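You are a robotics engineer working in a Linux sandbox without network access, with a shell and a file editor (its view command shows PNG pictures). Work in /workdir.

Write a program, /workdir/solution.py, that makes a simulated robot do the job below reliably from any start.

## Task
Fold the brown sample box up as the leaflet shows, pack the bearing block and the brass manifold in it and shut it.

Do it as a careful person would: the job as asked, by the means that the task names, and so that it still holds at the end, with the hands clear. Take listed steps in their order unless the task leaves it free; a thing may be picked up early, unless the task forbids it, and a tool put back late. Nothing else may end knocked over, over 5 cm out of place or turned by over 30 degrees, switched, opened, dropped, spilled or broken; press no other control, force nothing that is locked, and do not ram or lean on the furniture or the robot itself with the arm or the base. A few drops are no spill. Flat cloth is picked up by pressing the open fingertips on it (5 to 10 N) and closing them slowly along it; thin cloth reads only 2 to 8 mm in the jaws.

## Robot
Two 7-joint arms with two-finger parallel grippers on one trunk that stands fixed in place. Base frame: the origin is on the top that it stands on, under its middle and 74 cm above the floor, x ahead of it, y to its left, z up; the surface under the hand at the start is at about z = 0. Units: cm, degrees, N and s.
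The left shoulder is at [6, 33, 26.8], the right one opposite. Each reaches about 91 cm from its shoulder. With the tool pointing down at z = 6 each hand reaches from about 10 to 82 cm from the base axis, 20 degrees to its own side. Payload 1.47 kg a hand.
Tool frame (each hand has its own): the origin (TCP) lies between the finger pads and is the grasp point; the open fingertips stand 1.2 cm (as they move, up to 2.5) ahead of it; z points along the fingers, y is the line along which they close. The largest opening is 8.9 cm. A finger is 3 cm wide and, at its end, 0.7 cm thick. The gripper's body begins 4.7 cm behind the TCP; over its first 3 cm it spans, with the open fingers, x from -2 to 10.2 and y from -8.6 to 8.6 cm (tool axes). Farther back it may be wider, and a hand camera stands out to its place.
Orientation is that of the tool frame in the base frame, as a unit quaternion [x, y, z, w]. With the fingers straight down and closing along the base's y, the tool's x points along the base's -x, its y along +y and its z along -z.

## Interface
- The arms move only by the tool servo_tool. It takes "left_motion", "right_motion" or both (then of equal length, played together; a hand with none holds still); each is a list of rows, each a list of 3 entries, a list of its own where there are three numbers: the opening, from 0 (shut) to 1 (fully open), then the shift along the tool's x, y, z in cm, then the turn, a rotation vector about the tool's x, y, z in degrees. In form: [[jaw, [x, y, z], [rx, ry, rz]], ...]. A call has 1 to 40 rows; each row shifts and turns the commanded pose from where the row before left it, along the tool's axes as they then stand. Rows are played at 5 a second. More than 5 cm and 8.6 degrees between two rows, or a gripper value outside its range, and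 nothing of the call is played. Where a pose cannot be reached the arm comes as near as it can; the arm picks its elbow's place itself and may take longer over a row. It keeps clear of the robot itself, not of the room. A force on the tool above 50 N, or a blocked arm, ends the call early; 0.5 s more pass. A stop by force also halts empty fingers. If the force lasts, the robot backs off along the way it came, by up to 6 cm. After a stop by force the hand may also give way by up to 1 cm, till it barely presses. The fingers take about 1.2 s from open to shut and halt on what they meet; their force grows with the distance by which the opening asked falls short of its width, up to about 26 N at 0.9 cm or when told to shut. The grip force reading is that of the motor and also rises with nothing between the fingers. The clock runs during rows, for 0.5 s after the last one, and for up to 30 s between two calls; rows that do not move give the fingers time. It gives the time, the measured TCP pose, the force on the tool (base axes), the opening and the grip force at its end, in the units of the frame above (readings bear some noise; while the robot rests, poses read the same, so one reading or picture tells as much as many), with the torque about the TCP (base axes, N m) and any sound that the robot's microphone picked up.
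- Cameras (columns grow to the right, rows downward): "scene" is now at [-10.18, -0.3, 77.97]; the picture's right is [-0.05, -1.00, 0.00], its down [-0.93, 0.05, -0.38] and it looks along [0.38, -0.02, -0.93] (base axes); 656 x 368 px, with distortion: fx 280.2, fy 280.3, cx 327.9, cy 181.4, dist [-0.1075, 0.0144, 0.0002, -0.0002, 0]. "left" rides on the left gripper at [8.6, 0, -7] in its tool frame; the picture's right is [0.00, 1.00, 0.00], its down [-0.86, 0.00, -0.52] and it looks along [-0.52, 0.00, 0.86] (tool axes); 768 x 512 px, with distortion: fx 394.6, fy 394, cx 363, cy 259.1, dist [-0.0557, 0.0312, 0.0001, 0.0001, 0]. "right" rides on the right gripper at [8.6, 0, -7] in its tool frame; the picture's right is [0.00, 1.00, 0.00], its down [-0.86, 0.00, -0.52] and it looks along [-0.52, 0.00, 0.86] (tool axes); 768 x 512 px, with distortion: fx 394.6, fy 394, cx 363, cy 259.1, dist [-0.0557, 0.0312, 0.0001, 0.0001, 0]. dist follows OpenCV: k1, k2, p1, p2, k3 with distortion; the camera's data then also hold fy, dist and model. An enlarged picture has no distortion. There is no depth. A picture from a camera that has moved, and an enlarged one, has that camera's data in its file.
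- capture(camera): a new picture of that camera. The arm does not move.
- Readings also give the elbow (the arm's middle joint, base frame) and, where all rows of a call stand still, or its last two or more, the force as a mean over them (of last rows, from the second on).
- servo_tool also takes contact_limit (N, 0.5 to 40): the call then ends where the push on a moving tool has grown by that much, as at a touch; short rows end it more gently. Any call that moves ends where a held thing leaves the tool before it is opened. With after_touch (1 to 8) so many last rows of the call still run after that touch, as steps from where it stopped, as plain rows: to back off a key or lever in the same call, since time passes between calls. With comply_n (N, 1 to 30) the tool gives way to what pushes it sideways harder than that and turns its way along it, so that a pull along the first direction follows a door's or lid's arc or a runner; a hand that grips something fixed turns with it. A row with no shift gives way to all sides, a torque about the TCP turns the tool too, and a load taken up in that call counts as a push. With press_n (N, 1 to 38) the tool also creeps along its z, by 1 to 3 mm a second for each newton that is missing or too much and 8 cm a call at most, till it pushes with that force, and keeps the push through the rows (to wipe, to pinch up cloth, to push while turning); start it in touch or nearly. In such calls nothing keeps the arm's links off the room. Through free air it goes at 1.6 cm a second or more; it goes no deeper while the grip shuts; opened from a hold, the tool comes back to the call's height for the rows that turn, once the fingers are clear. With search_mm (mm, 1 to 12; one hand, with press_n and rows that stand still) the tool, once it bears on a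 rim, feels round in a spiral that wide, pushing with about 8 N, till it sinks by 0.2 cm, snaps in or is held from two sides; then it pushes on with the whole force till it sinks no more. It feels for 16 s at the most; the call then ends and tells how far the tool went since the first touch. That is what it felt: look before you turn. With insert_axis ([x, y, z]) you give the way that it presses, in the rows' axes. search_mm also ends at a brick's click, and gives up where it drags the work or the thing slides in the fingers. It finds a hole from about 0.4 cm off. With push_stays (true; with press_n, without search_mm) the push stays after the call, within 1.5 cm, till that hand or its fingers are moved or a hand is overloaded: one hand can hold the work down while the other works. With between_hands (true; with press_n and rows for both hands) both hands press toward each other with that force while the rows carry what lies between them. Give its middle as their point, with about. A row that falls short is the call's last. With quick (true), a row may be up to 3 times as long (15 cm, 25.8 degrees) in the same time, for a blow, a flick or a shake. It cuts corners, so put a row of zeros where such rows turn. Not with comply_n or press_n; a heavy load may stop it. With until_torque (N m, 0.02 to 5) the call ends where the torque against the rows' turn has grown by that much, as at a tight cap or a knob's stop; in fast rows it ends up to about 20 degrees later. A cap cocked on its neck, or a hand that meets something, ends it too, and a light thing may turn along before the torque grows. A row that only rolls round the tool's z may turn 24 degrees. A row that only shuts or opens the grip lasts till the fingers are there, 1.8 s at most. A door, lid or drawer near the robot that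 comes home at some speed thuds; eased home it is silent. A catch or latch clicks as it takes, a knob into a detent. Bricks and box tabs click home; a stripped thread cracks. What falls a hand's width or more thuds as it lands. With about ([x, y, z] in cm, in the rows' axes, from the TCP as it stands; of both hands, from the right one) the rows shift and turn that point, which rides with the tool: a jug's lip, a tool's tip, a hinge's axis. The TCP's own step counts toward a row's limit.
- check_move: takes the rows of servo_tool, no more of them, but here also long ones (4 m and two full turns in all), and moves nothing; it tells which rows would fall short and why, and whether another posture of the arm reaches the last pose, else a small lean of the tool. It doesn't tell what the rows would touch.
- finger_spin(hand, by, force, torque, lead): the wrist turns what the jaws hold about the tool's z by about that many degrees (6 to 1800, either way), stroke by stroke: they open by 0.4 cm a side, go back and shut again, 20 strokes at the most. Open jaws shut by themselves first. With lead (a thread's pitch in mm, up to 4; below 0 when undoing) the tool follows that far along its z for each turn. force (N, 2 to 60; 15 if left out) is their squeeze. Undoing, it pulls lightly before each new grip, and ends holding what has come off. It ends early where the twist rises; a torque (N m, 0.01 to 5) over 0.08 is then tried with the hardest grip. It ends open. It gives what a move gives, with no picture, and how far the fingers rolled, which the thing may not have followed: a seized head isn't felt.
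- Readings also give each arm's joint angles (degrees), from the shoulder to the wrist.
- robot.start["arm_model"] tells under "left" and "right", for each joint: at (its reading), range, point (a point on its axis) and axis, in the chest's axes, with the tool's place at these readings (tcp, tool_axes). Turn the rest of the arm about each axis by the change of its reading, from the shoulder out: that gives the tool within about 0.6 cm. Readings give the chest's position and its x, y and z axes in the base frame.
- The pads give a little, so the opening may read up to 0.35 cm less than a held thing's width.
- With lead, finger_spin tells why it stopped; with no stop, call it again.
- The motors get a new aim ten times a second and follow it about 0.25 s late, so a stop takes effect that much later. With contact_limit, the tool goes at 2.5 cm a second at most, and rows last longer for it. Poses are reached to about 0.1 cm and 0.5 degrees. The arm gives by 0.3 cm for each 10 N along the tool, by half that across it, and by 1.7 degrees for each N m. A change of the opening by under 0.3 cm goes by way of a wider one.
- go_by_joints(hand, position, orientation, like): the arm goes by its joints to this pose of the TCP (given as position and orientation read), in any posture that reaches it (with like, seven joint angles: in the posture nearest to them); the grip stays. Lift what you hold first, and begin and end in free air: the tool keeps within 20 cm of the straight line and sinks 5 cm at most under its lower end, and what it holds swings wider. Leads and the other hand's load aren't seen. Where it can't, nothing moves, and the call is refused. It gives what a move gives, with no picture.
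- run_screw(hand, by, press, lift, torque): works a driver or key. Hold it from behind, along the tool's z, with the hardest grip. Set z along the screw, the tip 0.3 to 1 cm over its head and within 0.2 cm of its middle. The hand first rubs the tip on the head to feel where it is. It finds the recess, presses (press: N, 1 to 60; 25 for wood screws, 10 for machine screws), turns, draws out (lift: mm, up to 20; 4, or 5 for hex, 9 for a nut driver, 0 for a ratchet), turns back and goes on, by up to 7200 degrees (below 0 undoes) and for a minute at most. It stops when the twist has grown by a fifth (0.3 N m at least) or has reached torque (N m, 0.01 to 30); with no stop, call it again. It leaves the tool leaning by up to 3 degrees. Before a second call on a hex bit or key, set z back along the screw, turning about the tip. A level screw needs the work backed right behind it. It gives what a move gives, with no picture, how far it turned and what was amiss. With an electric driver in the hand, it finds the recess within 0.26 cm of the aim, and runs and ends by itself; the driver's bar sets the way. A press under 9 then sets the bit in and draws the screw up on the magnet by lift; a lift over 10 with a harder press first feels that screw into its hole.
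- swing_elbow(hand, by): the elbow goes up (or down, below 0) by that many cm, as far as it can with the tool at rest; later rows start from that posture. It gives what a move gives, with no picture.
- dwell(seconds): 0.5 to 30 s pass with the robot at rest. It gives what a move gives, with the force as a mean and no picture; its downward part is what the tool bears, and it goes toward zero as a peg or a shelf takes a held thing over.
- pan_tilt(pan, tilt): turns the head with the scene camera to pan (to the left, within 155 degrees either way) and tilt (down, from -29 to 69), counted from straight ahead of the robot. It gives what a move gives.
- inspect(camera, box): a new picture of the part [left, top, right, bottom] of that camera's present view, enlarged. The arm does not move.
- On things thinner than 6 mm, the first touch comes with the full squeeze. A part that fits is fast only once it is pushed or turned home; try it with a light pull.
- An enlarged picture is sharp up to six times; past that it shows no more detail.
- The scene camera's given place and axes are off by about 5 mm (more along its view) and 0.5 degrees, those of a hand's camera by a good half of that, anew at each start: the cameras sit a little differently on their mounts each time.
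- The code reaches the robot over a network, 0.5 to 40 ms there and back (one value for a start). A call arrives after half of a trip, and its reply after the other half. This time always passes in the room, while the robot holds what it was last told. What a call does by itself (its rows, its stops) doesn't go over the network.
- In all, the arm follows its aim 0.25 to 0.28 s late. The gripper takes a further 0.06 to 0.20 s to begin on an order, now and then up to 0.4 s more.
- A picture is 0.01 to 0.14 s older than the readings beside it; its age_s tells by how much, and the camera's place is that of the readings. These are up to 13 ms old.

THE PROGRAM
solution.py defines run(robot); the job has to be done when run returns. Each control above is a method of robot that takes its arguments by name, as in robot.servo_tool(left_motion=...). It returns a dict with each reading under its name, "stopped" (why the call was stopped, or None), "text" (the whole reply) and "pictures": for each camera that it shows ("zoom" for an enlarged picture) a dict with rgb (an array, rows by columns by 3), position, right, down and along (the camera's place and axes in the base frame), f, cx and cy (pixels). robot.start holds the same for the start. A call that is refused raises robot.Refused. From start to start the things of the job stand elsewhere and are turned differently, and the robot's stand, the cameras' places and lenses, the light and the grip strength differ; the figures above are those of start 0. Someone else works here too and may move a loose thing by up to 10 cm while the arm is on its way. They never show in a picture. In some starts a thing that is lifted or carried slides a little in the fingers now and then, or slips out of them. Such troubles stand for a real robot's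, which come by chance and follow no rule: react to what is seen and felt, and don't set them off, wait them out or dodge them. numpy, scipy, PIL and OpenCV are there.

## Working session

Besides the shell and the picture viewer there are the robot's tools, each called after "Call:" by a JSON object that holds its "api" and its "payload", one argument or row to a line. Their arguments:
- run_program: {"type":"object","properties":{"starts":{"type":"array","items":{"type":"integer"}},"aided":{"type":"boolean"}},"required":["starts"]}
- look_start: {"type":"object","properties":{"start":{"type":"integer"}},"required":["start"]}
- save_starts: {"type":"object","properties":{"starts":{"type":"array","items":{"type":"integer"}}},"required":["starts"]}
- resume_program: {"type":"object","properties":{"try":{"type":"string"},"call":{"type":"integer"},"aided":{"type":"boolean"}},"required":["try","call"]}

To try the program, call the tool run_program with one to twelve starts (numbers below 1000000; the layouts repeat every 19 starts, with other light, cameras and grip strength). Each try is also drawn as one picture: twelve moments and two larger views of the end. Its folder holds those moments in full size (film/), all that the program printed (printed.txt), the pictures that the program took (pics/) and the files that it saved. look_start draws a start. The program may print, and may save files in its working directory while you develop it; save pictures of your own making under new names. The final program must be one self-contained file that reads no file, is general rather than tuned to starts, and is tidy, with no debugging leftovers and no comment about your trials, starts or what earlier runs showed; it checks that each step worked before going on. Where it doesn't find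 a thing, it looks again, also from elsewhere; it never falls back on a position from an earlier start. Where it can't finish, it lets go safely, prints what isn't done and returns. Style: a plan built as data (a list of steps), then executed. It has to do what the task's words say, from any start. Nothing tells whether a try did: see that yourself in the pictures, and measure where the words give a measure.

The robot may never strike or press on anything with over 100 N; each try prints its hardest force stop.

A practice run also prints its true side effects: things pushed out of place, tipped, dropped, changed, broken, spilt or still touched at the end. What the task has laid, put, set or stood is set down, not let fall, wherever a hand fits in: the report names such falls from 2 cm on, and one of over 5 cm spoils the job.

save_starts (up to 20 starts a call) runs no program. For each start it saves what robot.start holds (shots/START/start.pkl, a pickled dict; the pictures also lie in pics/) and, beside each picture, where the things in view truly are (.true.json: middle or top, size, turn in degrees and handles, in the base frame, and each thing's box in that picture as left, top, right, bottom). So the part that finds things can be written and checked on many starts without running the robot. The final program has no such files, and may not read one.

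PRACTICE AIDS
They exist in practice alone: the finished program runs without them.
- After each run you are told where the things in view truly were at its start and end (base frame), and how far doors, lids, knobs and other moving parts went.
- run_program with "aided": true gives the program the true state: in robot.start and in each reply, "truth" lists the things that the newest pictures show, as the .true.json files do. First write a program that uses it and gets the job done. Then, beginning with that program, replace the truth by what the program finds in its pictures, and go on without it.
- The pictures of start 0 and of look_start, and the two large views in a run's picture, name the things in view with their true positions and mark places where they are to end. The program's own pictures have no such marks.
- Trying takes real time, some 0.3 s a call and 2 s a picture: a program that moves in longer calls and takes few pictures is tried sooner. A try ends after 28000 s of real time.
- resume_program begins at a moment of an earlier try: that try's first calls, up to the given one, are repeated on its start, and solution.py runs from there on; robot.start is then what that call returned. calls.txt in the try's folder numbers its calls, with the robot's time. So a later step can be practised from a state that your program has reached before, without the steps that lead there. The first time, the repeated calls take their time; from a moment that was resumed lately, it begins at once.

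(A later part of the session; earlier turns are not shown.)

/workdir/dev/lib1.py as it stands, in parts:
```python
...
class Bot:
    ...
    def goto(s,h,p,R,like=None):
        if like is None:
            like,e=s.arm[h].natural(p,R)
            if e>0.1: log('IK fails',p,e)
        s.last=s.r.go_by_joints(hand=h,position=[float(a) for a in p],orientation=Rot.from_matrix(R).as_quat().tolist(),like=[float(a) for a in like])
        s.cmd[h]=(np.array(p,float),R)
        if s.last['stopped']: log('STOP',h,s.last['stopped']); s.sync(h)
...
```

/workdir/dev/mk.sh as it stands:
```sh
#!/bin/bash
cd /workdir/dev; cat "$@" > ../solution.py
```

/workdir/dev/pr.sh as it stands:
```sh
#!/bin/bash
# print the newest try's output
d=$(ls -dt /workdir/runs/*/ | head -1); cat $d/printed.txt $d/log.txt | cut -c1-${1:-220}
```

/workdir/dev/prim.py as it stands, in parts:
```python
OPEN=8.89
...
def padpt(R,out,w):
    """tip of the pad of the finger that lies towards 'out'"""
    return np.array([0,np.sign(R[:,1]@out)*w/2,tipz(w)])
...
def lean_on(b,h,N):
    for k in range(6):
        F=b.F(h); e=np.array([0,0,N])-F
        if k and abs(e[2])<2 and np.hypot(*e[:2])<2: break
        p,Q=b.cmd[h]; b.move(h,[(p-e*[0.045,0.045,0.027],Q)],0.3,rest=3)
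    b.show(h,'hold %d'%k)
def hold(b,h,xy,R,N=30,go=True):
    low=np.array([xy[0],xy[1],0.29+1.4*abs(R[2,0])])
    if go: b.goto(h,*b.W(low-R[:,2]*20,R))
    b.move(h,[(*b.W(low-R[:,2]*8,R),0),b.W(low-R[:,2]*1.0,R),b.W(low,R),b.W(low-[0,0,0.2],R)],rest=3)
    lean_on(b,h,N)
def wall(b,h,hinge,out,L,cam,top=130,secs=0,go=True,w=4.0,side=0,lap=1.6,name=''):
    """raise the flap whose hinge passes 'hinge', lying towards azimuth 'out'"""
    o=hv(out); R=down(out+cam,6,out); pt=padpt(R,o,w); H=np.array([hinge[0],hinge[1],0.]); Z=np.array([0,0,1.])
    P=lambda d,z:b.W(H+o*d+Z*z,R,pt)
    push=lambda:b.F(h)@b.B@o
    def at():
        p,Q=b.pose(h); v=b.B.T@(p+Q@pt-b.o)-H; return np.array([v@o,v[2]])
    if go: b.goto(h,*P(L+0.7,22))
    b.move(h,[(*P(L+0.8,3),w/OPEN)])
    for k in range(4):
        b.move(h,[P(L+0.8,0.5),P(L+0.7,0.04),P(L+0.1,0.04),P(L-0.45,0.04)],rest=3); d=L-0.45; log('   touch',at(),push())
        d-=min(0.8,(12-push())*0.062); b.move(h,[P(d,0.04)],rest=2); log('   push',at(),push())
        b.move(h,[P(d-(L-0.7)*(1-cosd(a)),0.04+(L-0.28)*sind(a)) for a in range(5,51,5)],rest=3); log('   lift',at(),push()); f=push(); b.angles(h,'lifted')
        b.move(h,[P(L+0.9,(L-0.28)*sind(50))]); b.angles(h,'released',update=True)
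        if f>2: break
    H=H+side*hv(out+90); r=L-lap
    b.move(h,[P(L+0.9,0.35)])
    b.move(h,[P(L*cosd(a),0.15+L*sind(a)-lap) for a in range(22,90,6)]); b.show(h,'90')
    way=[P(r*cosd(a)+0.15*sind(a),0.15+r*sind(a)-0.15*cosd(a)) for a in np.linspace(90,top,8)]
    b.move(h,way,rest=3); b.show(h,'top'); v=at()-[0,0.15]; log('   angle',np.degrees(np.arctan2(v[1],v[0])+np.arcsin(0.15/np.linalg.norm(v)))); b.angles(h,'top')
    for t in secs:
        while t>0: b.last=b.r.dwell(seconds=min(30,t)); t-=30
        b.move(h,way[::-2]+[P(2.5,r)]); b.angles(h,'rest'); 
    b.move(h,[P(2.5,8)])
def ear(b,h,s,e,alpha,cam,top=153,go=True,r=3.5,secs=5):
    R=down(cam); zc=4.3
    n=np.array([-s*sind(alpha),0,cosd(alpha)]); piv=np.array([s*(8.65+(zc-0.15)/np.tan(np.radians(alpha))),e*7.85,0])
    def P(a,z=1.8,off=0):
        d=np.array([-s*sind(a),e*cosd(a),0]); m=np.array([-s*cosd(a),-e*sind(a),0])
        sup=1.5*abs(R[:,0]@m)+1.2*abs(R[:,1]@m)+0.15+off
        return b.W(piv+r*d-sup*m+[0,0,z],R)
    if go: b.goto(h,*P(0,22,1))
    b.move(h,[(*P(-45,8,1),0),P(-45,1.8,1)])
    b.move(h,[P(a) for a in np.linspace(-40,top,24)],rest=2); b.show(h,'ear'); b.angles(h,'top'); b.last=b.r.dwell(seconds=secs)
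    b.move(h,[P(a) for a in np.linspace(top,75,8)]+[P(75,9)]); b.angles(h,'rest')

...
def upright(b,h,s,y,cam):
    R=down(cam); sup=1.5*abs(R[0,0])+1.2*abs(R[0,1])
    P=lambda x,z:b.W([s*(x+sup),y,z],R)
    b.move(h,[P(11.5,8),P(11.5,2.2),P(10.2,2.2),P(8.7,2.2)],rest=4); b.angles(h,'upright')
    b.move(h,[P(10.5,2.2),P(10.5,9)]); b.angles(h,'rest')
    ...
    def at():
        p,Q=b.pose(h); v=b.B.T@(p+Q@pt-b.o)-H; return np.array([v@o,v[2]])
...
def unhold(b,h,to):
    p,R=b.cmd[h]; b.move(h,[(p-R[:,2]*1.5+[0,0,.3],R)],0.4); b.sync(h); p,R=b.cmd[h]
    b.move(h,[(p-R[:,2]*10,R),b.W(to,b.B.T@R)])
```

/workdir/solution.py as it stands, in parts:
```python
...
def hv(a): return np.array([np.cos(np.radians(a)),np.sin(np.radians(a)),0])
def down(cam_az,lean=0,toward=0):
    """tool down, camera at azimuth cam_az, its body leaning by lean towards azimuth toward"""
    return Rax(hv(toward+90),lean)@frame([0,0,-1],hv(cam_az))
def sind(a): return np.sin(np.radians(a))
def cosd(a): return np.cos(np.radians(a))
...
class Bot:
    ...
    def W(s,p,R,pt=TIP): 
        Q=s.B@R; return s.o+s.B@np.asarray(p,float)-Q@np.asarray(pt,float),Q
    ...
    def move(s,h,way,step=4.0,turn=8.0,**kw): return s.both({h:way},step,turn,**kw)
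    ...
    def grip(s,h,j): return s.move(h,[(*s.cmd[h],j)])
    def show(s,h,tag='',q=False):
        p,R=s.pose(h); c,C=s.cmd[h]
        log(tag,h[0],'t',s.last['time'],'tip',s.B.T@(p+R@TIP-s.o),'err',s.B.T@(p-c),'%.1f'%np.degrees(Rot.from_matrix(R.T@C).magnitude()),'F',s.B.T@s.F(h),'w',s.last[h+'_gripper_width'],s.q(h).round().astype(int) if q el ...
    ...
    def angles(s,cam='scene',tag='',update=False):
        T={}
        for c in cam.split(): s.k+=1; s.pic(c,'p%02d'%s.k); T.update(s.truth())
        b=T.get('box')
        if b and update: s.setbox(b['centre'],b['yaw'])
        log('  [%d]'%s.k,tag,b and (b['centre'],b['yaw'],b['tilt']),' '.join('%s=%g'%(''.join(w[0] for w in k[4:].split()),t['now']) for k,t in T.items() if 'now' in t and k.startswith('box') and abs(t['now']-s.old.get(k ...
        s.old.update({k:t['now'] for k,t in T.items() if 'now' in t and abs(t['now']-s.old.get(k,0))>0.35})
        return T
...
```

Call:
{"api": "resume_program", "payload": {
  "try": "030_start13",
  "call": 77,
  "aided": true
}}

```text
start 13: the program crashed; ended at 147 s after 19 calls; force stops 1, the hardest at 50 N; side effects: sb box is still touched; picture: runs/031_start13/film.png
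truly, at the start (base frame, cm): brown sample box middle [15.6, -2.5, 0.2], turned 7.0 degrees; bearing block middle [56.1, -35.2, 0.9], turned -60.0 degrees; brown sample box inside top [15.6, -2.4, 0.3], turned 7.0 degrees; brass manifold middle [26.1, 29.0, 0.9], turned -147.0 degrees; leaflet middle [44.9, 3.0, 13.3], turned -92.0 degrees; brown sample box right back ear middle [25.6, 9.5, 0.2], turned to 0.0 degrees (shut 90.0, open 0.0); stapler arm middle [39.5, -30.9, 4.1], turned to -0.0 degrees (shut 0.0, open 9.0); brown sample box right side middle [26.9, -1.1, 0.2], turned to -0.0 degrees (shut 90.0, open 0.0); brown sample box right front ear middle [28.2, -11.8, 0.2], turned to -0.0 degrees (shut 90.0, open 0.0); brown sample box right lid wing middle [23.1, 20.2, 0.2], turned to 0.0 degrees (shut 90.0, open 0.0); stapler middle [39.5, -31.0, 1.6], turned 77.0 degrees; brown sample box back wall middle [14.2, 8.3, 0.2], turned to -0.0 degrees (shut 90.0, open 0.0); brown sample box inner wall middle [17.7, -19.5, 0.2], turned to -0.0 degrees (shut 90.0, open 0.0); brown sample box wall top middle [17.3, -16.5, 0.2], turned to -0.0 degrees (shut 90.0, open 0.0); brown sample box front wall middle [16.9, -13.4, 0.2], turned to -0.0 degrees (shut 90.0, open 0.0); brown sample box lid middle [12.9, 18.6, 0.2], turned to 0.0 degrees (shut 90.0, open 0.0)
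truly, at the end (base frame, cm): brown sample box middle [29.2, -5.4, 0.2], turned -8.0 degrees; bearing block middle [56.1, -35.2, 0.9], turned -60.0 degrees; brown sample box inside top [29.2, -5.2, 0.3], turned -8.0 degrees; brown sample box right back ear middle [40.0, 3.9, 2.8], turned to -10.0 degrees (shut 90.0, open 0.0); brown sample box front wall middle [27.7, -16.2, 0.2], turned to 0.8 degrees (shut 90.0, open 0.0); brown sample box left side middle [20.7, -4.2, 2.9], turned to 91.1 degrees (shut 90.0, open 0.0); brown sample box right side middle [38.0, -6.7, 2.9], turned to 85.0 degrees (shut 90.0, open 0.0); leaflet middle [54.7, 2.5, 13.3], turned -92.0 degrees; brown sample box wall top middle [27.2, -19.3, 0.2], turned to -0.0 degrees (shut 90.0, open 0.0); brown sample box left front ear middle [17.7, -14.2, 2.9], turned to -30.6 degrees (shut 90.0, open 0.0); brown sample box inner wall middle [26.8, -22.3, 0.3], turned to -0.0 degrees (shut 90.0, open 0.0); brown sample box right lid wing middle [42.5, 14.6, 0.2], turned to 0.0 degrees (shut 90.0, open 0.0); brown sample box back wall middle [30.8, 5.4, 0.2], turned to 0.0 degrees (shut 90.0, open 0.0); brown sample box left back ear middle [22.4, 6.4, 2.9], turned to 3.6 degrees (shut 90.0, open 0.0); brown sample box lid middle [32.2, 15.7, 0.2], turned to -0.0 degrees (shut 90.0, open 0.0); stapler arm middle [39.5, -30.9, 4.1], turned to -0.0 degrees (shut 0.0, open 9.0)
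truly, parts that move: brown sample box right back ear turns from 90 (shut) to 0 (open) degrees: 0 at the start, -24.9 to 0.2 on the way, -10 at the end; stapler arm turns from 0 (shut) to 9 (open) degrees: -0 at the start, -0 to -0 on the way, -0 at the end; brown sample box right side turns from 90 (shut) to 0 (open) degrees: -0 at the start, -0 to 145.3 on the way, 85 at the end; brown sample box right front ear turns from 90 (shut) to 0 (open) degrees: -0 at the start, -24.9 to -0 on the way, -10 at the end; brown sample box right lid wing turns from 90 (shut) to 0 (open) degrees: 0 at the start, 0 to 0.1 on the way, 0 at the end; brown sample box back wall turns from 90 (shut) to 0 (open) degrees: -0 at the start, -5.2 to 0.2 on the way, 0 at the end; brown sample box inner wall turns from 90 (shut) to 0 (open) degrees: -0 at the start, -0 to -0 on the way, -0 at the end; brown sample box wall top turns from 90 (shut) to 0 (open) degrees: -0 at the start, -0 to -0 on the way, -0 at the end
Traceback (most recent call last):
  File "solution.py", line 279, in run
    ear(b,h,1,1,82,80,go=False,top=150); b.angles('scene')
    ~~~^^^^^^^^^^^^^^^^^^^^^^^^^^^^^^^^
  File "solution.py", line 199, in ear
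    b.move(h,[(*P(-45,8,1),0),P(-45,1.8,1)])
    ~~~~~~^^^^^^^^^^^^^^^^^^^^^^^^^^^^^^^^^^
  File "solution.py", line 68, in move
    def move(s,h,way,step=4.0,turn=8.0,**kw): return s.both({h:way},step,turn,**kw)
                                                     ~~~~~~^^^^^^^^^^^^^^^^^^^^^^^^
  File "solution.py", line 61, in both
    s.angles(' '.join(list(rows)+['scene'])); raise RuntimeError('abort')
                                              ^^^^^^^^^^^^^^^^^^^^^^^^^^^
RuntimeError: abort
```

```bash
cd /workdir/dev; ./pr.sh
```

```text
Traceback (most recent call last):
  File "solution.py", line 279, in run
    ear(b,h,1,1,82,80,go=False,top=150); b.angles('scene')
    ~~~^^^^^^^^^^^^^^^^^^^^^^^^^^^^^^^^
  File "solution.py", line 199, in ear
    b.move(h,[(*P(-45,8,1),0),P(-45,1.8,1)])
    ~~~~~~^^^^^^^^^^^^^^^^^^^^^^^^^^^^^^^^^^
  File "solution.py", line 68, in move
    def move(s,h,way,step=4.0,turn=8.0,**kw): return s.both({h:way},step,turn,**kw)
                                                     ~~~~~~^^^^^^^^^^^^^^^^^^^^^^^^
  File "solution.py", line 61, in both
    s.angles(' '.join(list(rows)+['scene'])); raise RuntimeError('abort')
                                              ^^^^^^^^^^^^^^^^^^^^^^^^^^^
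RuntimeError: abort
  [1]  ([26.9, -2.8, 0.2], 4.0, 0) ls=90.9 lbe=-30.7 rfe=-10 rs=85 lfe=-30.7 rbe=-10
hold 5 r t 127.9 tip [ 0.07 -5.    0.33] err [-0.22 -0.12  0.32] 0.5 F [-0.78  1.76 14.6 ] w 0.01 
  [2]  ([26.9, -2.8, 0.2], 4.0, 0) 
ear l t 135.9 tip [-5.8   7.19  1.33] err [-0.47  1.28 -0.47] 2.0 F [-11.28  25.05   7.8 ] w 0.0 
  [3] top ([29.2, -5.6, 0.3], -7.0, 1) lbe=27.1 fw=2 ls=103 bw=-5.2 llw=0.4 l=3.9
  [4] rest ([29.2, -5.4, 0.2], -8.0, 0) fw=0.8 ls=91.1 lbe=3.6 bw=0 l=-0
  [5]  ([29.2, -5.4, 0.2], -8.0, 0) 
   >> stopped in row 9 (left hand): the force on the tool passed its limit at 50 N (the readings are from after the stop); the commanded pose is now the measured one
ABORT l t 146.7 tip [13.88  8.3   2.06] err [0. 0. 0.] 0.0 F [ 0.05 -1.1  -0.7 ] w 0.0 [  2  28  39 120 -26  42 130]
  [7]  ([29.2, -5.4, 0.2], -8.0, 0) 
```

```bash
cd /workdir/dev; cat ../runs/028*/log.txt | cut -c1-170 | head -50; tail -12 ../runs/028*/solution.py
cat >> prim.py <<'E'
def roll2(b,h,cam=0):
    u=lambda a:np.array([-cosd(a),sind(a)])
    def knee(th,ga): return np.array([-8.15,0.15])+5.55*u(th)+0.7*u((th+ga)/2)
    def Pz(T,w,lean):
        R=down(cam,lean,-90); return (*b.W([0,T[0],T[1]],R,padpt(R,hv(90),w)),w/OPEN)
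    def T(th,ga,r):
        return knee(th,ga)+r*u(ga)+0.15*u(ga-90)-np.array([0.65*np.clip((180-ga)/10,0,1),0])
    w=8; lean=5
    b.move(h,[Pz((-17.5,12),w,lean),Pz((-16.5,8.2),w,lean)]); b.angles(h,'before')
    path=[(50,68,4.4),(68,95,4.4),(74,120,4.4),(76,140,4.4),(78,160,4.4),(81,180,4.4)]
    for p,q in zip(path,path[1:]):
        b.move(h,[Pz(T(*(np.array(p)+(np.array(q)-p)*t)),w,lean) for t in np.linspace(0,1,6)[1:]],rest=2); b.show(h,q); b.angles(h)
    for th,ga,r,lean in ((84,195,4.3,5),(86,210,4.1,5),(88,225,4.0,5),(89,240,3.9,3),(90,252,3.8,0)):
        t=T(th,ga,r); w=(t[0]+8.3+(90-th)*0.1)/cosd(lean)
        b.move(h,[Pz(t,w,lean)],rest=3); b.show(h,ga); b.angles(h)
    R=down(cam); b.move(h,[(*b.W([0,-7.8,2.2],R),0)],rest=8); b.show(h,'pinch'); b.angles(h)
    b.grip(h,2.5/OPEN); b.move(h,[b.W([0,-7.8,12],R)]); b.angles(h+' scene','rest')
E
```

```text
  [1]  ([27.1, -3.1, 0.1], 5.0, 0) iw=10 wt=1.3 rs=79.9 ls=76.5 rfe=93.3 lfe=93.6
at r t 389.9 tip [  0.01 -17.23   0.37] err [ 0.02 -0.43  0.  ] 1.1 F [-2.2  -7.94  3.5 ] w 4.22 
30 r t 392.3 tip [  0.02 -15.4    4.58] err [ 0.02 -0.09  0.06] 0.6 F [ 0.98 -3.7   1.1 ] w 4.09 
  [2]  ([27.1, -3.0, 0.1], 5.0, 0) iw=27.4 wt=14.4 fw=8.9 l=-0.4
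60 r t 394.6 tip [ -0.01 -11.4    8.46] err [ 0.   -0.01  0.02] 0.6 F [-1.   -3.43  2.1 ] w 4.09 
  [3]  ([27.1, -3.1, 0.1], 5.0, 0) iw=29 bw=0.4 wt=16 fw=38.3
110 r t 397.0 tip [-0.01 -2.38  9.1 ] err [-0.    0.   -0.12] 0.7 F [-0.54 -1.56  0.8 ] w 4.09 
  [4]  ([27.1, -3.1, 0.1], 5.0, 0) iw=28 wt=17.2 fw=94.9 rs=79 ls=76.1 lfe=111.7 rfe=123.1
  [5] rest ([27.2, -3.1, 0.1], 5.0, 0) iw=12.7 wt=5.8 fw=46.5 rs=77.9 ls=75.2 lfe=93.7 rfe=93.4
  [6] before ([27.2, -3.1, 0.1], 5.0, 0) iw=10.4 wt=3.8 fw=40.6
up r t 407.4 tip [  0.04 -11.88   8.9 ] err [ 0.04 -0.02  0.05] 0.3 F [ 0.51 -1.05 -1.6 ] w 6.02 
  [7]  ([27.2, -3.1, 0.1], 5.0, 0) iw=14.5 wt=7.5 fw=81.6
45 r t 409.4 tip [ 0.02 -8.4   8.23] err [ 0.02 -0.04  0.02] 0.2 F [ 0.08 -1.41  1.7 ] w 6.05 
  [8]  ([27.2, -3.1, 0.1], 5.0, 0) iw=23.5 wt=14.3 fw=93 lfe=101.1 rfe=103.8
75 r t 411.4 tip [ 0.04 -6.87  6.47] err [ 0.04 -0.11  0.15] 0.2 F [-0.29  0.13  4.3 ] w 6.07 
  [9]  ([27.2, -3.1, 0.1], 5.0, 0) wt=31.5 iw=33.1 fw=94.6 lfe=108.5 rfe=114 rs=77.5
95 r t 413.3 tip [ 0.05 -6.05  5.42] err [0.05 0.25 0.59] 1.0 F [-1.45  1.73 13.8 ] w 6.36 
  [10]  ([27.2, -3.1, 0.1], 5.0, 0) wt=22.9 iw=54.9 lfe=109.6 rfe=116.3 ls=76.2
105 r t 415.2 tip [ 0.08 -5.75  5.42] err [0.07 0.32 0.88] 1.4 F [-4.94  3.14 21.  ] w 5.15 
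  [11]  ([27.2, -3.1, 0.1], 5.0, 0) wt=18.9 iw=65.8 rfe=112.8 ls=77.6
120 r t 416.6 tip [ 0.06 -5.56  5.28] err [0.06 0.63 1.54] 2.4 F [-7.85  5.51 34.9 ] w 5.0 
  [12]  ([27.2, -3.1, 0.1], 5.0, 0) iw=72.5 wt=15.7 fw=93.9 lfe=109.1 rfe=112.2 rs=78.2 ls=78.3
135 r t 418.0 tip [ 0.16 -6.66  3.52] err [ 0.15 -0.08  0.45] 0.5 F [ 0.41 -3.35 12.9 ] w 4.55 
  [13]  ([27.2, -3.1, 0.1], 5.0, 0) wt=19.6 iw=71.4 fw=89.4 rfe=100.3 lfe=98.6
150 r t 419.3 tip [ 0.15 -7.13  2.87] err [ 0.16 -0.16  0.31] 0.6 F [ 0.42 -5.56  9.1 ] w 3.94 
  [14]  ([27.2, -3.1, 0.1], 5.0, 0) wt=20.5 iw=66.6 fw=88.4 rfe=93.4 lfe=95.3 ls=77.6
162 r t 420.7 tip [ 0.16 -7.18  2.71] err [0.17 0.12 0.43] 0.5 F [-1.75 -0.45 13.4 ] w 3.87 
  [15]  ([27.2, -3.1, 0.1], 5.0, 0) wt=17.6 iw=73.2 fw=90 lfe=97.2 ls=78.2
pinch r t 423.1 tip [ 0.18 -7.62  2.6 ] err [0.17 0.18 0.4 ] 0.4 F [ 1.    0.01 10.1 ] w 3.74 
  [16]  ([27.2, -3.1, 0.1], 5.0, 0) wt=18 iw=78.7 fw=85.1 rfe=88.4 lfe=89.8 rs=78.8 ls=78.8
   >> stopped in row 3 (right hand): the held thing left the tool; the commanded pose is now the measured one
  [18] rest ([27.2, -3.0, 0.2], 5.0, 0) wt=23.6 iw=58.4 fw=89.6 rfe=92.1 lfe=98.5 ls=76.9
        return piv+r*u+0.15*n-np.array([0.65*max(0,cosd(be)),0])
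    for lo,hi in ((0,45),(45,75),(75,95)):
        b.move(h,[Pz(T(be),w,15) for be in np.linspace(lo,hi,6)[1:]],rest=2); b.show(h,hi); b.angles(h)
    for be,lean in ((105,15),(120,12),(135,8),(150,4),(162,0)):
        t=T(be,3.8); w=(t[0]+8.45)/cosd(lean)
        b.move(h,[Pz(t,w,lean)],rest=3); b.show(h,be); b.angles(h)
    R=down(cam); b.move(h,[(*b.W([0,-7.8,2.2],R),0)],rest=8); b.show(h,'pinch'); b.angles(h)
    b.grip(h,2.5/OPEN); b.move(h,[b.W([0,-7.8,12],R)]); b.angles(h+' scene','rest')
def run(robot):
    b=Bot(robot); h='right'; b.angles('right',update=True)
    chain(b,h,(0,-8.15),-90,10.7,90,top=110)
    rollover(b,h)
```

```bash
cd /workdir/dev; grep -c roll2 prim.py
python3 - <<'E'
s=open('prim.py').read()
a=s.index("    way=[P(r*cosd(a)+0.15*sind(a)"); e=s.index("def ear(")
s=s[:a]+'''    A=lambda a:P(r*cosd(a)+0.15*sind(a),0.15+r*sind(a)-0.15*cosd(a))
    def ang():
        v=at()-[0,0.15]; return np.degrees(np.arctan2(v[1],v[0])+np.arcsin(0.15/np.linalg.norm(v)))-2
    c=top+2; b.move(h,[A(a) for a in np.linspace(90,c,9)],rest=3)
    for k in range(4):
        if ang()>top-1: break
        c+=1.3*(top-ang()); b.move(h,[A(c)],rest=3)
    b.show(h,'top %d %.1f'%(k,ang())); b.angles(h,'top')
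    b.last=b.r.dwell(seconds=secs)
    b.move(h,[A(a) for a in np.linspace(c,70,9)],rest=1); b.angles(h,'rest')
    pin=padpt(R,-o,w); I=lambda a:b.W(H+o*(r*cosd(a)-0.15*sind(a))+Z*(0.15+r*sind(a)),R,pin)
    for bk in back:
        b.move(h,[I(100),I(90),I(bk)],rest=3); b.angles(h,'back %d'%bk)
        b.move(h,[I(100)],rest=1); b.angles(h,'rest')
    p,Q=b.cmd[h]; b.move(h,[(p+[0,0,5],Q)])
'''+s[e:]
s=s.replace("side=0,lap=1.6,name=''","side=0,lap=1.6,back=()")
s=s.replace("b.move(h,[P(a) for a in np.linspace(-40,top,24)],rest=2)","b.move(h,[P(a,1.8+np.clip((a+40)/130,0,1)*0.8) for a in np.linspace(-40,top,24)],rest=2)").replace("b.move(h,[P(a) for a in np.linspace(top,75,8)]+[P(75,9)])","b.move(h,[P(a,2.6) for a in np.linspace(top,75,8)]+[P(75,9)])")
open('prim.py','w').write(s)
E
cat > e9.py <<'E'
def run(robot):
    b=Bot(robot); b.angles('right',update=True); h='left'
    hold(b,'right',(0,-5),down(0,18,-90)); b.angles('right',update=True)
    wall(b,h,(8.65,-0.5),0,5.25,90,top=150,secs=6,side=2,back=(80,72))
    R=b.B.T@b.cmd[h][1]; b.move(h,[b.W([5,6,9],R),b.W([-13,3,9],down(90,6,180))]); lean_on(b,'right',30); b.angles(h,update=True)
    wall(b,h,(-8.65,-0.5),180,5.25,-90,top=150,secs=6,side=-2,go=False,back=(75,65))
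    R=down(80); lean_on(b,'right',15)
    b.move(h,[(*b.W([-12,9,10],R),0)]); b.angles(h,update=True)
    ear(b,h,-1,1,82,80,go=False,top=150); b.angles(h,update=True)
    ear(b,h,1,1,82,80,go=False,top=150); b.angles('scene')
    b.move(h,[b.W([0,14,14],R)])
    unhold(b,'right',[0,-14,14]); h='right'
    hold(b,'left',(0,5),down(0,18,90),N=15); b.angles('right',update=True)
    R=down(-90); b.goto(h,*b.W([-8,-12,20],R))
    ear(b,h,-1,-1,78,-90,go=False,top=150); b.angles(h,update=True)
    ear(b,h,1,-1,78,-90,go=False,top=150)
    upright(b,h,1,-4,-90); upright(b,h,-1,-4,-90); b.angles('scene')
E
./mk.sh lib1.py kin0.py prim.py e9.py
```

```text
1
```

Call:
{"api": "resume_program", "payload": {
  "try": "021_start13",
  "call": 32,
  "aided": true
}}

```text
start 13: the program crashed; ended at 158 s after 77 calls; force stops 1, the hardest at 50 N; side effects: sb box is still touched; sb box left back ear is still touched; picture: runs/032_start13/film.png
truly, at the start (base frame, cm): brown sample box middle [15.6, -2.5, 0.2], turned 7.0 degrees; bearing block middle [56.1, -35.2, 0.9], turned -60.0 degrees; brown sample box inside top [15.6, -2.4, 0.3], turned 7.0 degrees; brass manifold middle [26.1, 29.0, 0.9], turned -147.0 degrees; leaflet middle [44.9, 3.0, 13.3], turned -92.0 degrees; brown sample box right back ear middle [25.6, 9.5, 0.2], turned to 0.0 degrees (shut 90.0, open 0.0); stapler arm middle [39.5, -30.9, 4.1], turned to -0.0 degrees (shut 0.0, open 9.0); brown sample box right side middle [26.9, -1.1, 0.2], turned to -0.0 degrees (shut 90.0, open 0.0); brown sample box right front ear middle [28.2, -11.8, 0.2], turned to -0.0 degrees (shut 90.0, open 0.0); brown sample box right lid wing middle [23.1, 20.2, 0.2], turned to 0.0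 degrees (shut 90.0, open 0.0); stapler middle [39.5, -31.0, 1.6], turned 77.0 degrees; brown sample box back wall middle [14.2, 8.3, 0.2], turned to -0.0 degrees (shut 90.0, open 0.0); brown sample box inner wall middle [17.7, -19.5, 0.2], turned to -0.0 degrees (shut 90.0, open 0.0); brown sample box wall top middle [17.3, -16.5, 0.2], turned to -0.0 degrees (shut 90.0, open 0.0); brown sample box front wall middle [16.9, -13.4, 0.2], turned to -0.0 degrees (shut 90.0, open 0.0); brown sample box lid middle [12.9, 18.6, 0.2], turned to 0.0 degrees (shut 90.0, open 0.0)
truly, at the end (base frame, cm): brown sample box middle [28.9, -5.4, 0.2], turned -5.0 degrees; bearing block middle [56.1, -35.2, 0.9], turned -60.0 degrees; brown sample box inside top [29.0, -5.2, 0.3], turned -5.0 degrees; brown sample box left back ear middle [22.4, 5.8, 2.8], turned to 20.2 degrees (shut 90.0, open 0.0); brown sample box left side middle [20.6, -4.7, 2.9], turned to 95.5 degrees (shut 90.0, open 0.0); brown sample box front wall middle [28.1, -16.3, 0.2], turned to 0.7 degrees (shut 90.0, open 0.0); brown sample box back wall middle [29.8, 5.5, 0.2], turned to -0.1 degrees (shut 90.0, open 0.0); brown sample box right side middle [37.7, -6.1, 2.9], turned to 86.6 degrees (shut 90.0, open 0.0); brown sample box wall top middle [27.8, -19.4, 0.2], turned to -0.0 degrees (shut 90.0, open 0.0); brown sample box left front ear middle [18.5, -15.1, 3.0], turned to -24.3 degrees (shut 90.0, open 0.0); brown sample box left lid wing middle [20.4, 17.0, 0.2], turned to 0.4 degrees (shut 90.0, open 0.0); brown sample box inner wall middle [27.6, -22.4, 0.3], turned to -0.0 degrees (shut 90.0, open 0.0); brown sample box lid middle [30.7, 15.9, 0.2], turned to 0.1 degrees (shut 90.0, open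 0.0); brown sample box right back ear middle [40.3, 3.9, 2.8], turned to -35.7 degrees (shut 90.0, open 0.0); brown sample box right lid wing middle [41.0, 15.4, 0.2], turned to 0.2 degrees (shut 90.0, open 0.0); brown sample box lid flap middle [31.5, 25.8, 0.2], turned to 0.0 degrees (shut 90.0, open 0.0)
truly, parts that move: brown sample box right back ear turns from 90 (shut) to 0 (open) degrees: 0 at the start, -68.1 to 0.2 on the way, -35.7 at the end; stapler arm turns from 0 (shut) to 9 (open) degrees: -0 at the start, -0 to -0 on the way, -0 at the end; brown sample box right side turns from 90 (shut) to 0 (open) degrees: -0 at the start, -0 to 157.9 on the way, 86.6 at the end; brown sample box right front ear turns from 90 (shut) to 0 (open) degrees: -0 at the start, -68.2 to -0 on the way, -36 at the end; brown sample box right lid wing turns from 90 (shut) to 0 (open) degrees: 0 at the start, 0 to 0.2 on the way, 0.2 at the end; brown sample box back wall turns from 90 (shut) to 0 (open) degrees: -0 at the start, -8 to 0.1 on the way, -0.1 at the end; brown sample box inner wall turns from 90 (shut) to 0 (open) degrees: -0 at the start, -0 to -0 on the way, -0 at the end; brown sample box wall top turns from 90 (shut) to 0 (open) degrees: -0 at the start, -0 to -0 on the way, -0 at the end
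Traceback (most recent call last):
  File "solution.py", line 308, in run
    ear(b,h,-1,1,82,80,go=False,top=150); b.angles(h,update=True)
    ~~~^^^^^^^^^^^^^^^^^^^^^^^^^^^^^^^^^
  File "solution.py", line 210, in ear
    b.move(h,[P(a,2.6) for a in np.linspace(top,75,8)]+[P(75,9)]); b.angles(h,'rest')
    ~~~~~~^^^^^^^^^^^^^^^^^^^^^^^^^^^^^^^^^^^^^^^^^^^^^^^^^^^^^^^
  File "solution.py", line 68, in move
    def move(s,h,way,step=4.0,turn=8.0,**kw): return s.both({h:way},step,turn,**kw)
                                                     ~~~~~~^^^^^^^^^^^^^^^^^^^^^^^^
  File "solution.py", line 61, in both
    s.angles(' '.join(list(rows)+['scene'])); raise RuntimeError('abort')
                                              ^^^^^^^^^^^^^^^^^^^^^^^^^^^
RuntimeError: abort
```

```bash
cd /workdir/dev; ./pr.sh 170
```

```text
Traceback (most recent call last):
  File "solution.py", line 308, in run
    ear(b,h,-1,1,82,80,go=False,top=150); b.angles(h,update=True)
    ~~~^^^^^^^^^^^^^^^^^^^^^^^^^^^^^^^^^
  File "solution.py", line 210, in ear
    b.move(h,[P(a,2.6) for a in np.linspace(top,75,8)]+[P(75,9)]); b.angles(h,'rest')
    ~~~~~~^^^^^^^^^^^^^^^^^^^^^^^^^^^^^^^^^^^^^^^^^^^^^^^^^^^^^^^
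  File "solution.py", line 68, in move
    def move(s,h,way,step=4.0,turn=8.0,**kw): return s.both({h:way},step,turn,**kw)
                                                     ~~~~~~^^^^^^^^^^^^^^^^^^^^^^^^
  File "solution.py", line 61, in both
    s.angles(' '.join(list(rows)+['scene'])); raise RuntimeError('abort')
                                              ^^^^^^^^^^^^^^^^^^^^^^^^^^^
RuntimeError: abort
  [1]  ([26.8, -2.8, 0.2], 4.0, 0) 
hold 5 r t 60.7 tip [ 0.08 -4.97  0.28] err [0.51 0.4  1.  ] 1.1 F [-0.9  -1.44 30.6 ] w 0.0 
  [2]  ([26.8, -2.8, 0.2], 4.0, 0) lbe=0.4
   touch [5.36 0.13] 8.288854606315162
   push [5.3  0.24] 9.834030213325786
   lift [3.5  4.12] 6.597874026463665
  [3] lifted ([26.7, -2.7, 0.2], 5.0, 0) rs=47.5
  [4] released ([26.7, -2.7, 0.2], 5.0, 0) rs=19.8
90 l t 75.6 tip [7.08 1.51 4.09] err [0.23 0.02 0.16] 0.4 F [4.19 0.84 1.7 ] w 4.09 
top 2 149.9 l t 81.7 tip [3.91 1.44 1.89] err [ 0.78 -0.05  0.81] 1.1 F [ 7.62  4.45 14.2 ] w 4.32 
  [5] top ([26.7, -2.7, 0.1], 5.0, 0) rs=149.3 rfe=-36.4 rbe=-36.3
  [6] rest ([26.7, -2.8, 0.2], 5.0, 0) rs=92.9
  [7] back 80 ([26.7, -2.8, 0.2], 5.0, 0) rs=82
  [8] rest ([26.7, -2.8, 0.2], 5.0, 0) 
  [9] back 72 ([26.7, -2.7, 0.2], 5.0, 0) rbe=-35.9
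  [10] rest ([26.7, -2.7, 0.2], 5.0, 0) 
hold 3 r t 103.9 tip [ 0.04 -5.06  0.29] err [0.52 0.48 1.07] 1.2 F [-0.28  1.43 29.5 ] w 0.0 
  [11]  ([26.7, -2.7, 0.2], 5.0, 0) 
   touch [5.28 0.07] 8.991899005650009
   push [5.24 0.06] 11.270683084199506
   lift [3.5  3.91] 9.485028933207865
  [12] lifted ([26.9, -2.7, 0.2], 4.0, 0) ls=44.8 rfe=-36
  [13] released ([26.9, -2.7, 0.2], 4.0, 0) ls=18.4
90 l t 116.9 tip [-7.03  1.5   3.9 ] err [-0.18  0.   -0.03] 0.4 F [-5.22 -0.04  3.2 ] w 4.11 
top 1 149.7 l t 121.2 tip [-3.52  1.49  2.11] err [-0.18 -0.02  0.38] 1.0 F [-6.79  4.69 16.8 ] w 4.22 
  [14] top ([26.9, -2.8, 0.1], 4.0, 0) ls=148.7 lfe=-33.8 lbe=-33.7
  [15] rest ([26.9, -2.8, 0.2], 4.0, 0) ls=89.8 lbe=-25.7 lfe=-25.7
  [16] back 75 ([26.9, -2.8, 0.2], 4.0, 0) ls=79.2
  [17] rest ([26.9, -2.8, 0.2], 4.0, 0) 
  [18] back 65 ([26.7, -2.7, 0.2], 4.0, 0) ls=78.4 lbe=-23.2 lfe=-24.4
  [19] rest ([26.7, -2.7, 0.2], 4.0, 0) ls=79
hold 4 r t 142.3 tip [-0.12 -5.03  0.28] err [0.31 0.24 0.57] 0.8 F [ 1.13 -0.98 16.6 ] w 0.0 
  [20]  ([26.7, -2.7, 0.2], 4.0, 0) 
ear l t 150.1 tip [-6.25  7.34  2.02] err [-0.5   1.42 -0.58] 2.3 F [-11.33  27.16   6.9 ] w 0.0 
  [21] top ([28.5, -5.5, 0.4], -1.0, 2) lbe=30.6 fw=2.4 ls=105.7 bw=-8 rs=86.6 llw=0.4 l=6
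   >> stopped in row 7 (right hand): the force on the tool passed its limit at 50 N (the readings are from after the stop); the commanded pose is now the measured one
ABORT l t 157.5 tip [-5.45  8.68  2.48] err [0. 0. 0.] 0.0 F [-1.55  0.71  0.5 ] w 0.0 [  7 -15  60 160  26  30 128]
  [23]  ([28.9, -5.4, 0.2], -5.0, 0) lbe=20.2 ls=95.5 fw=0.7 bw=-0.1 l=0.1
```

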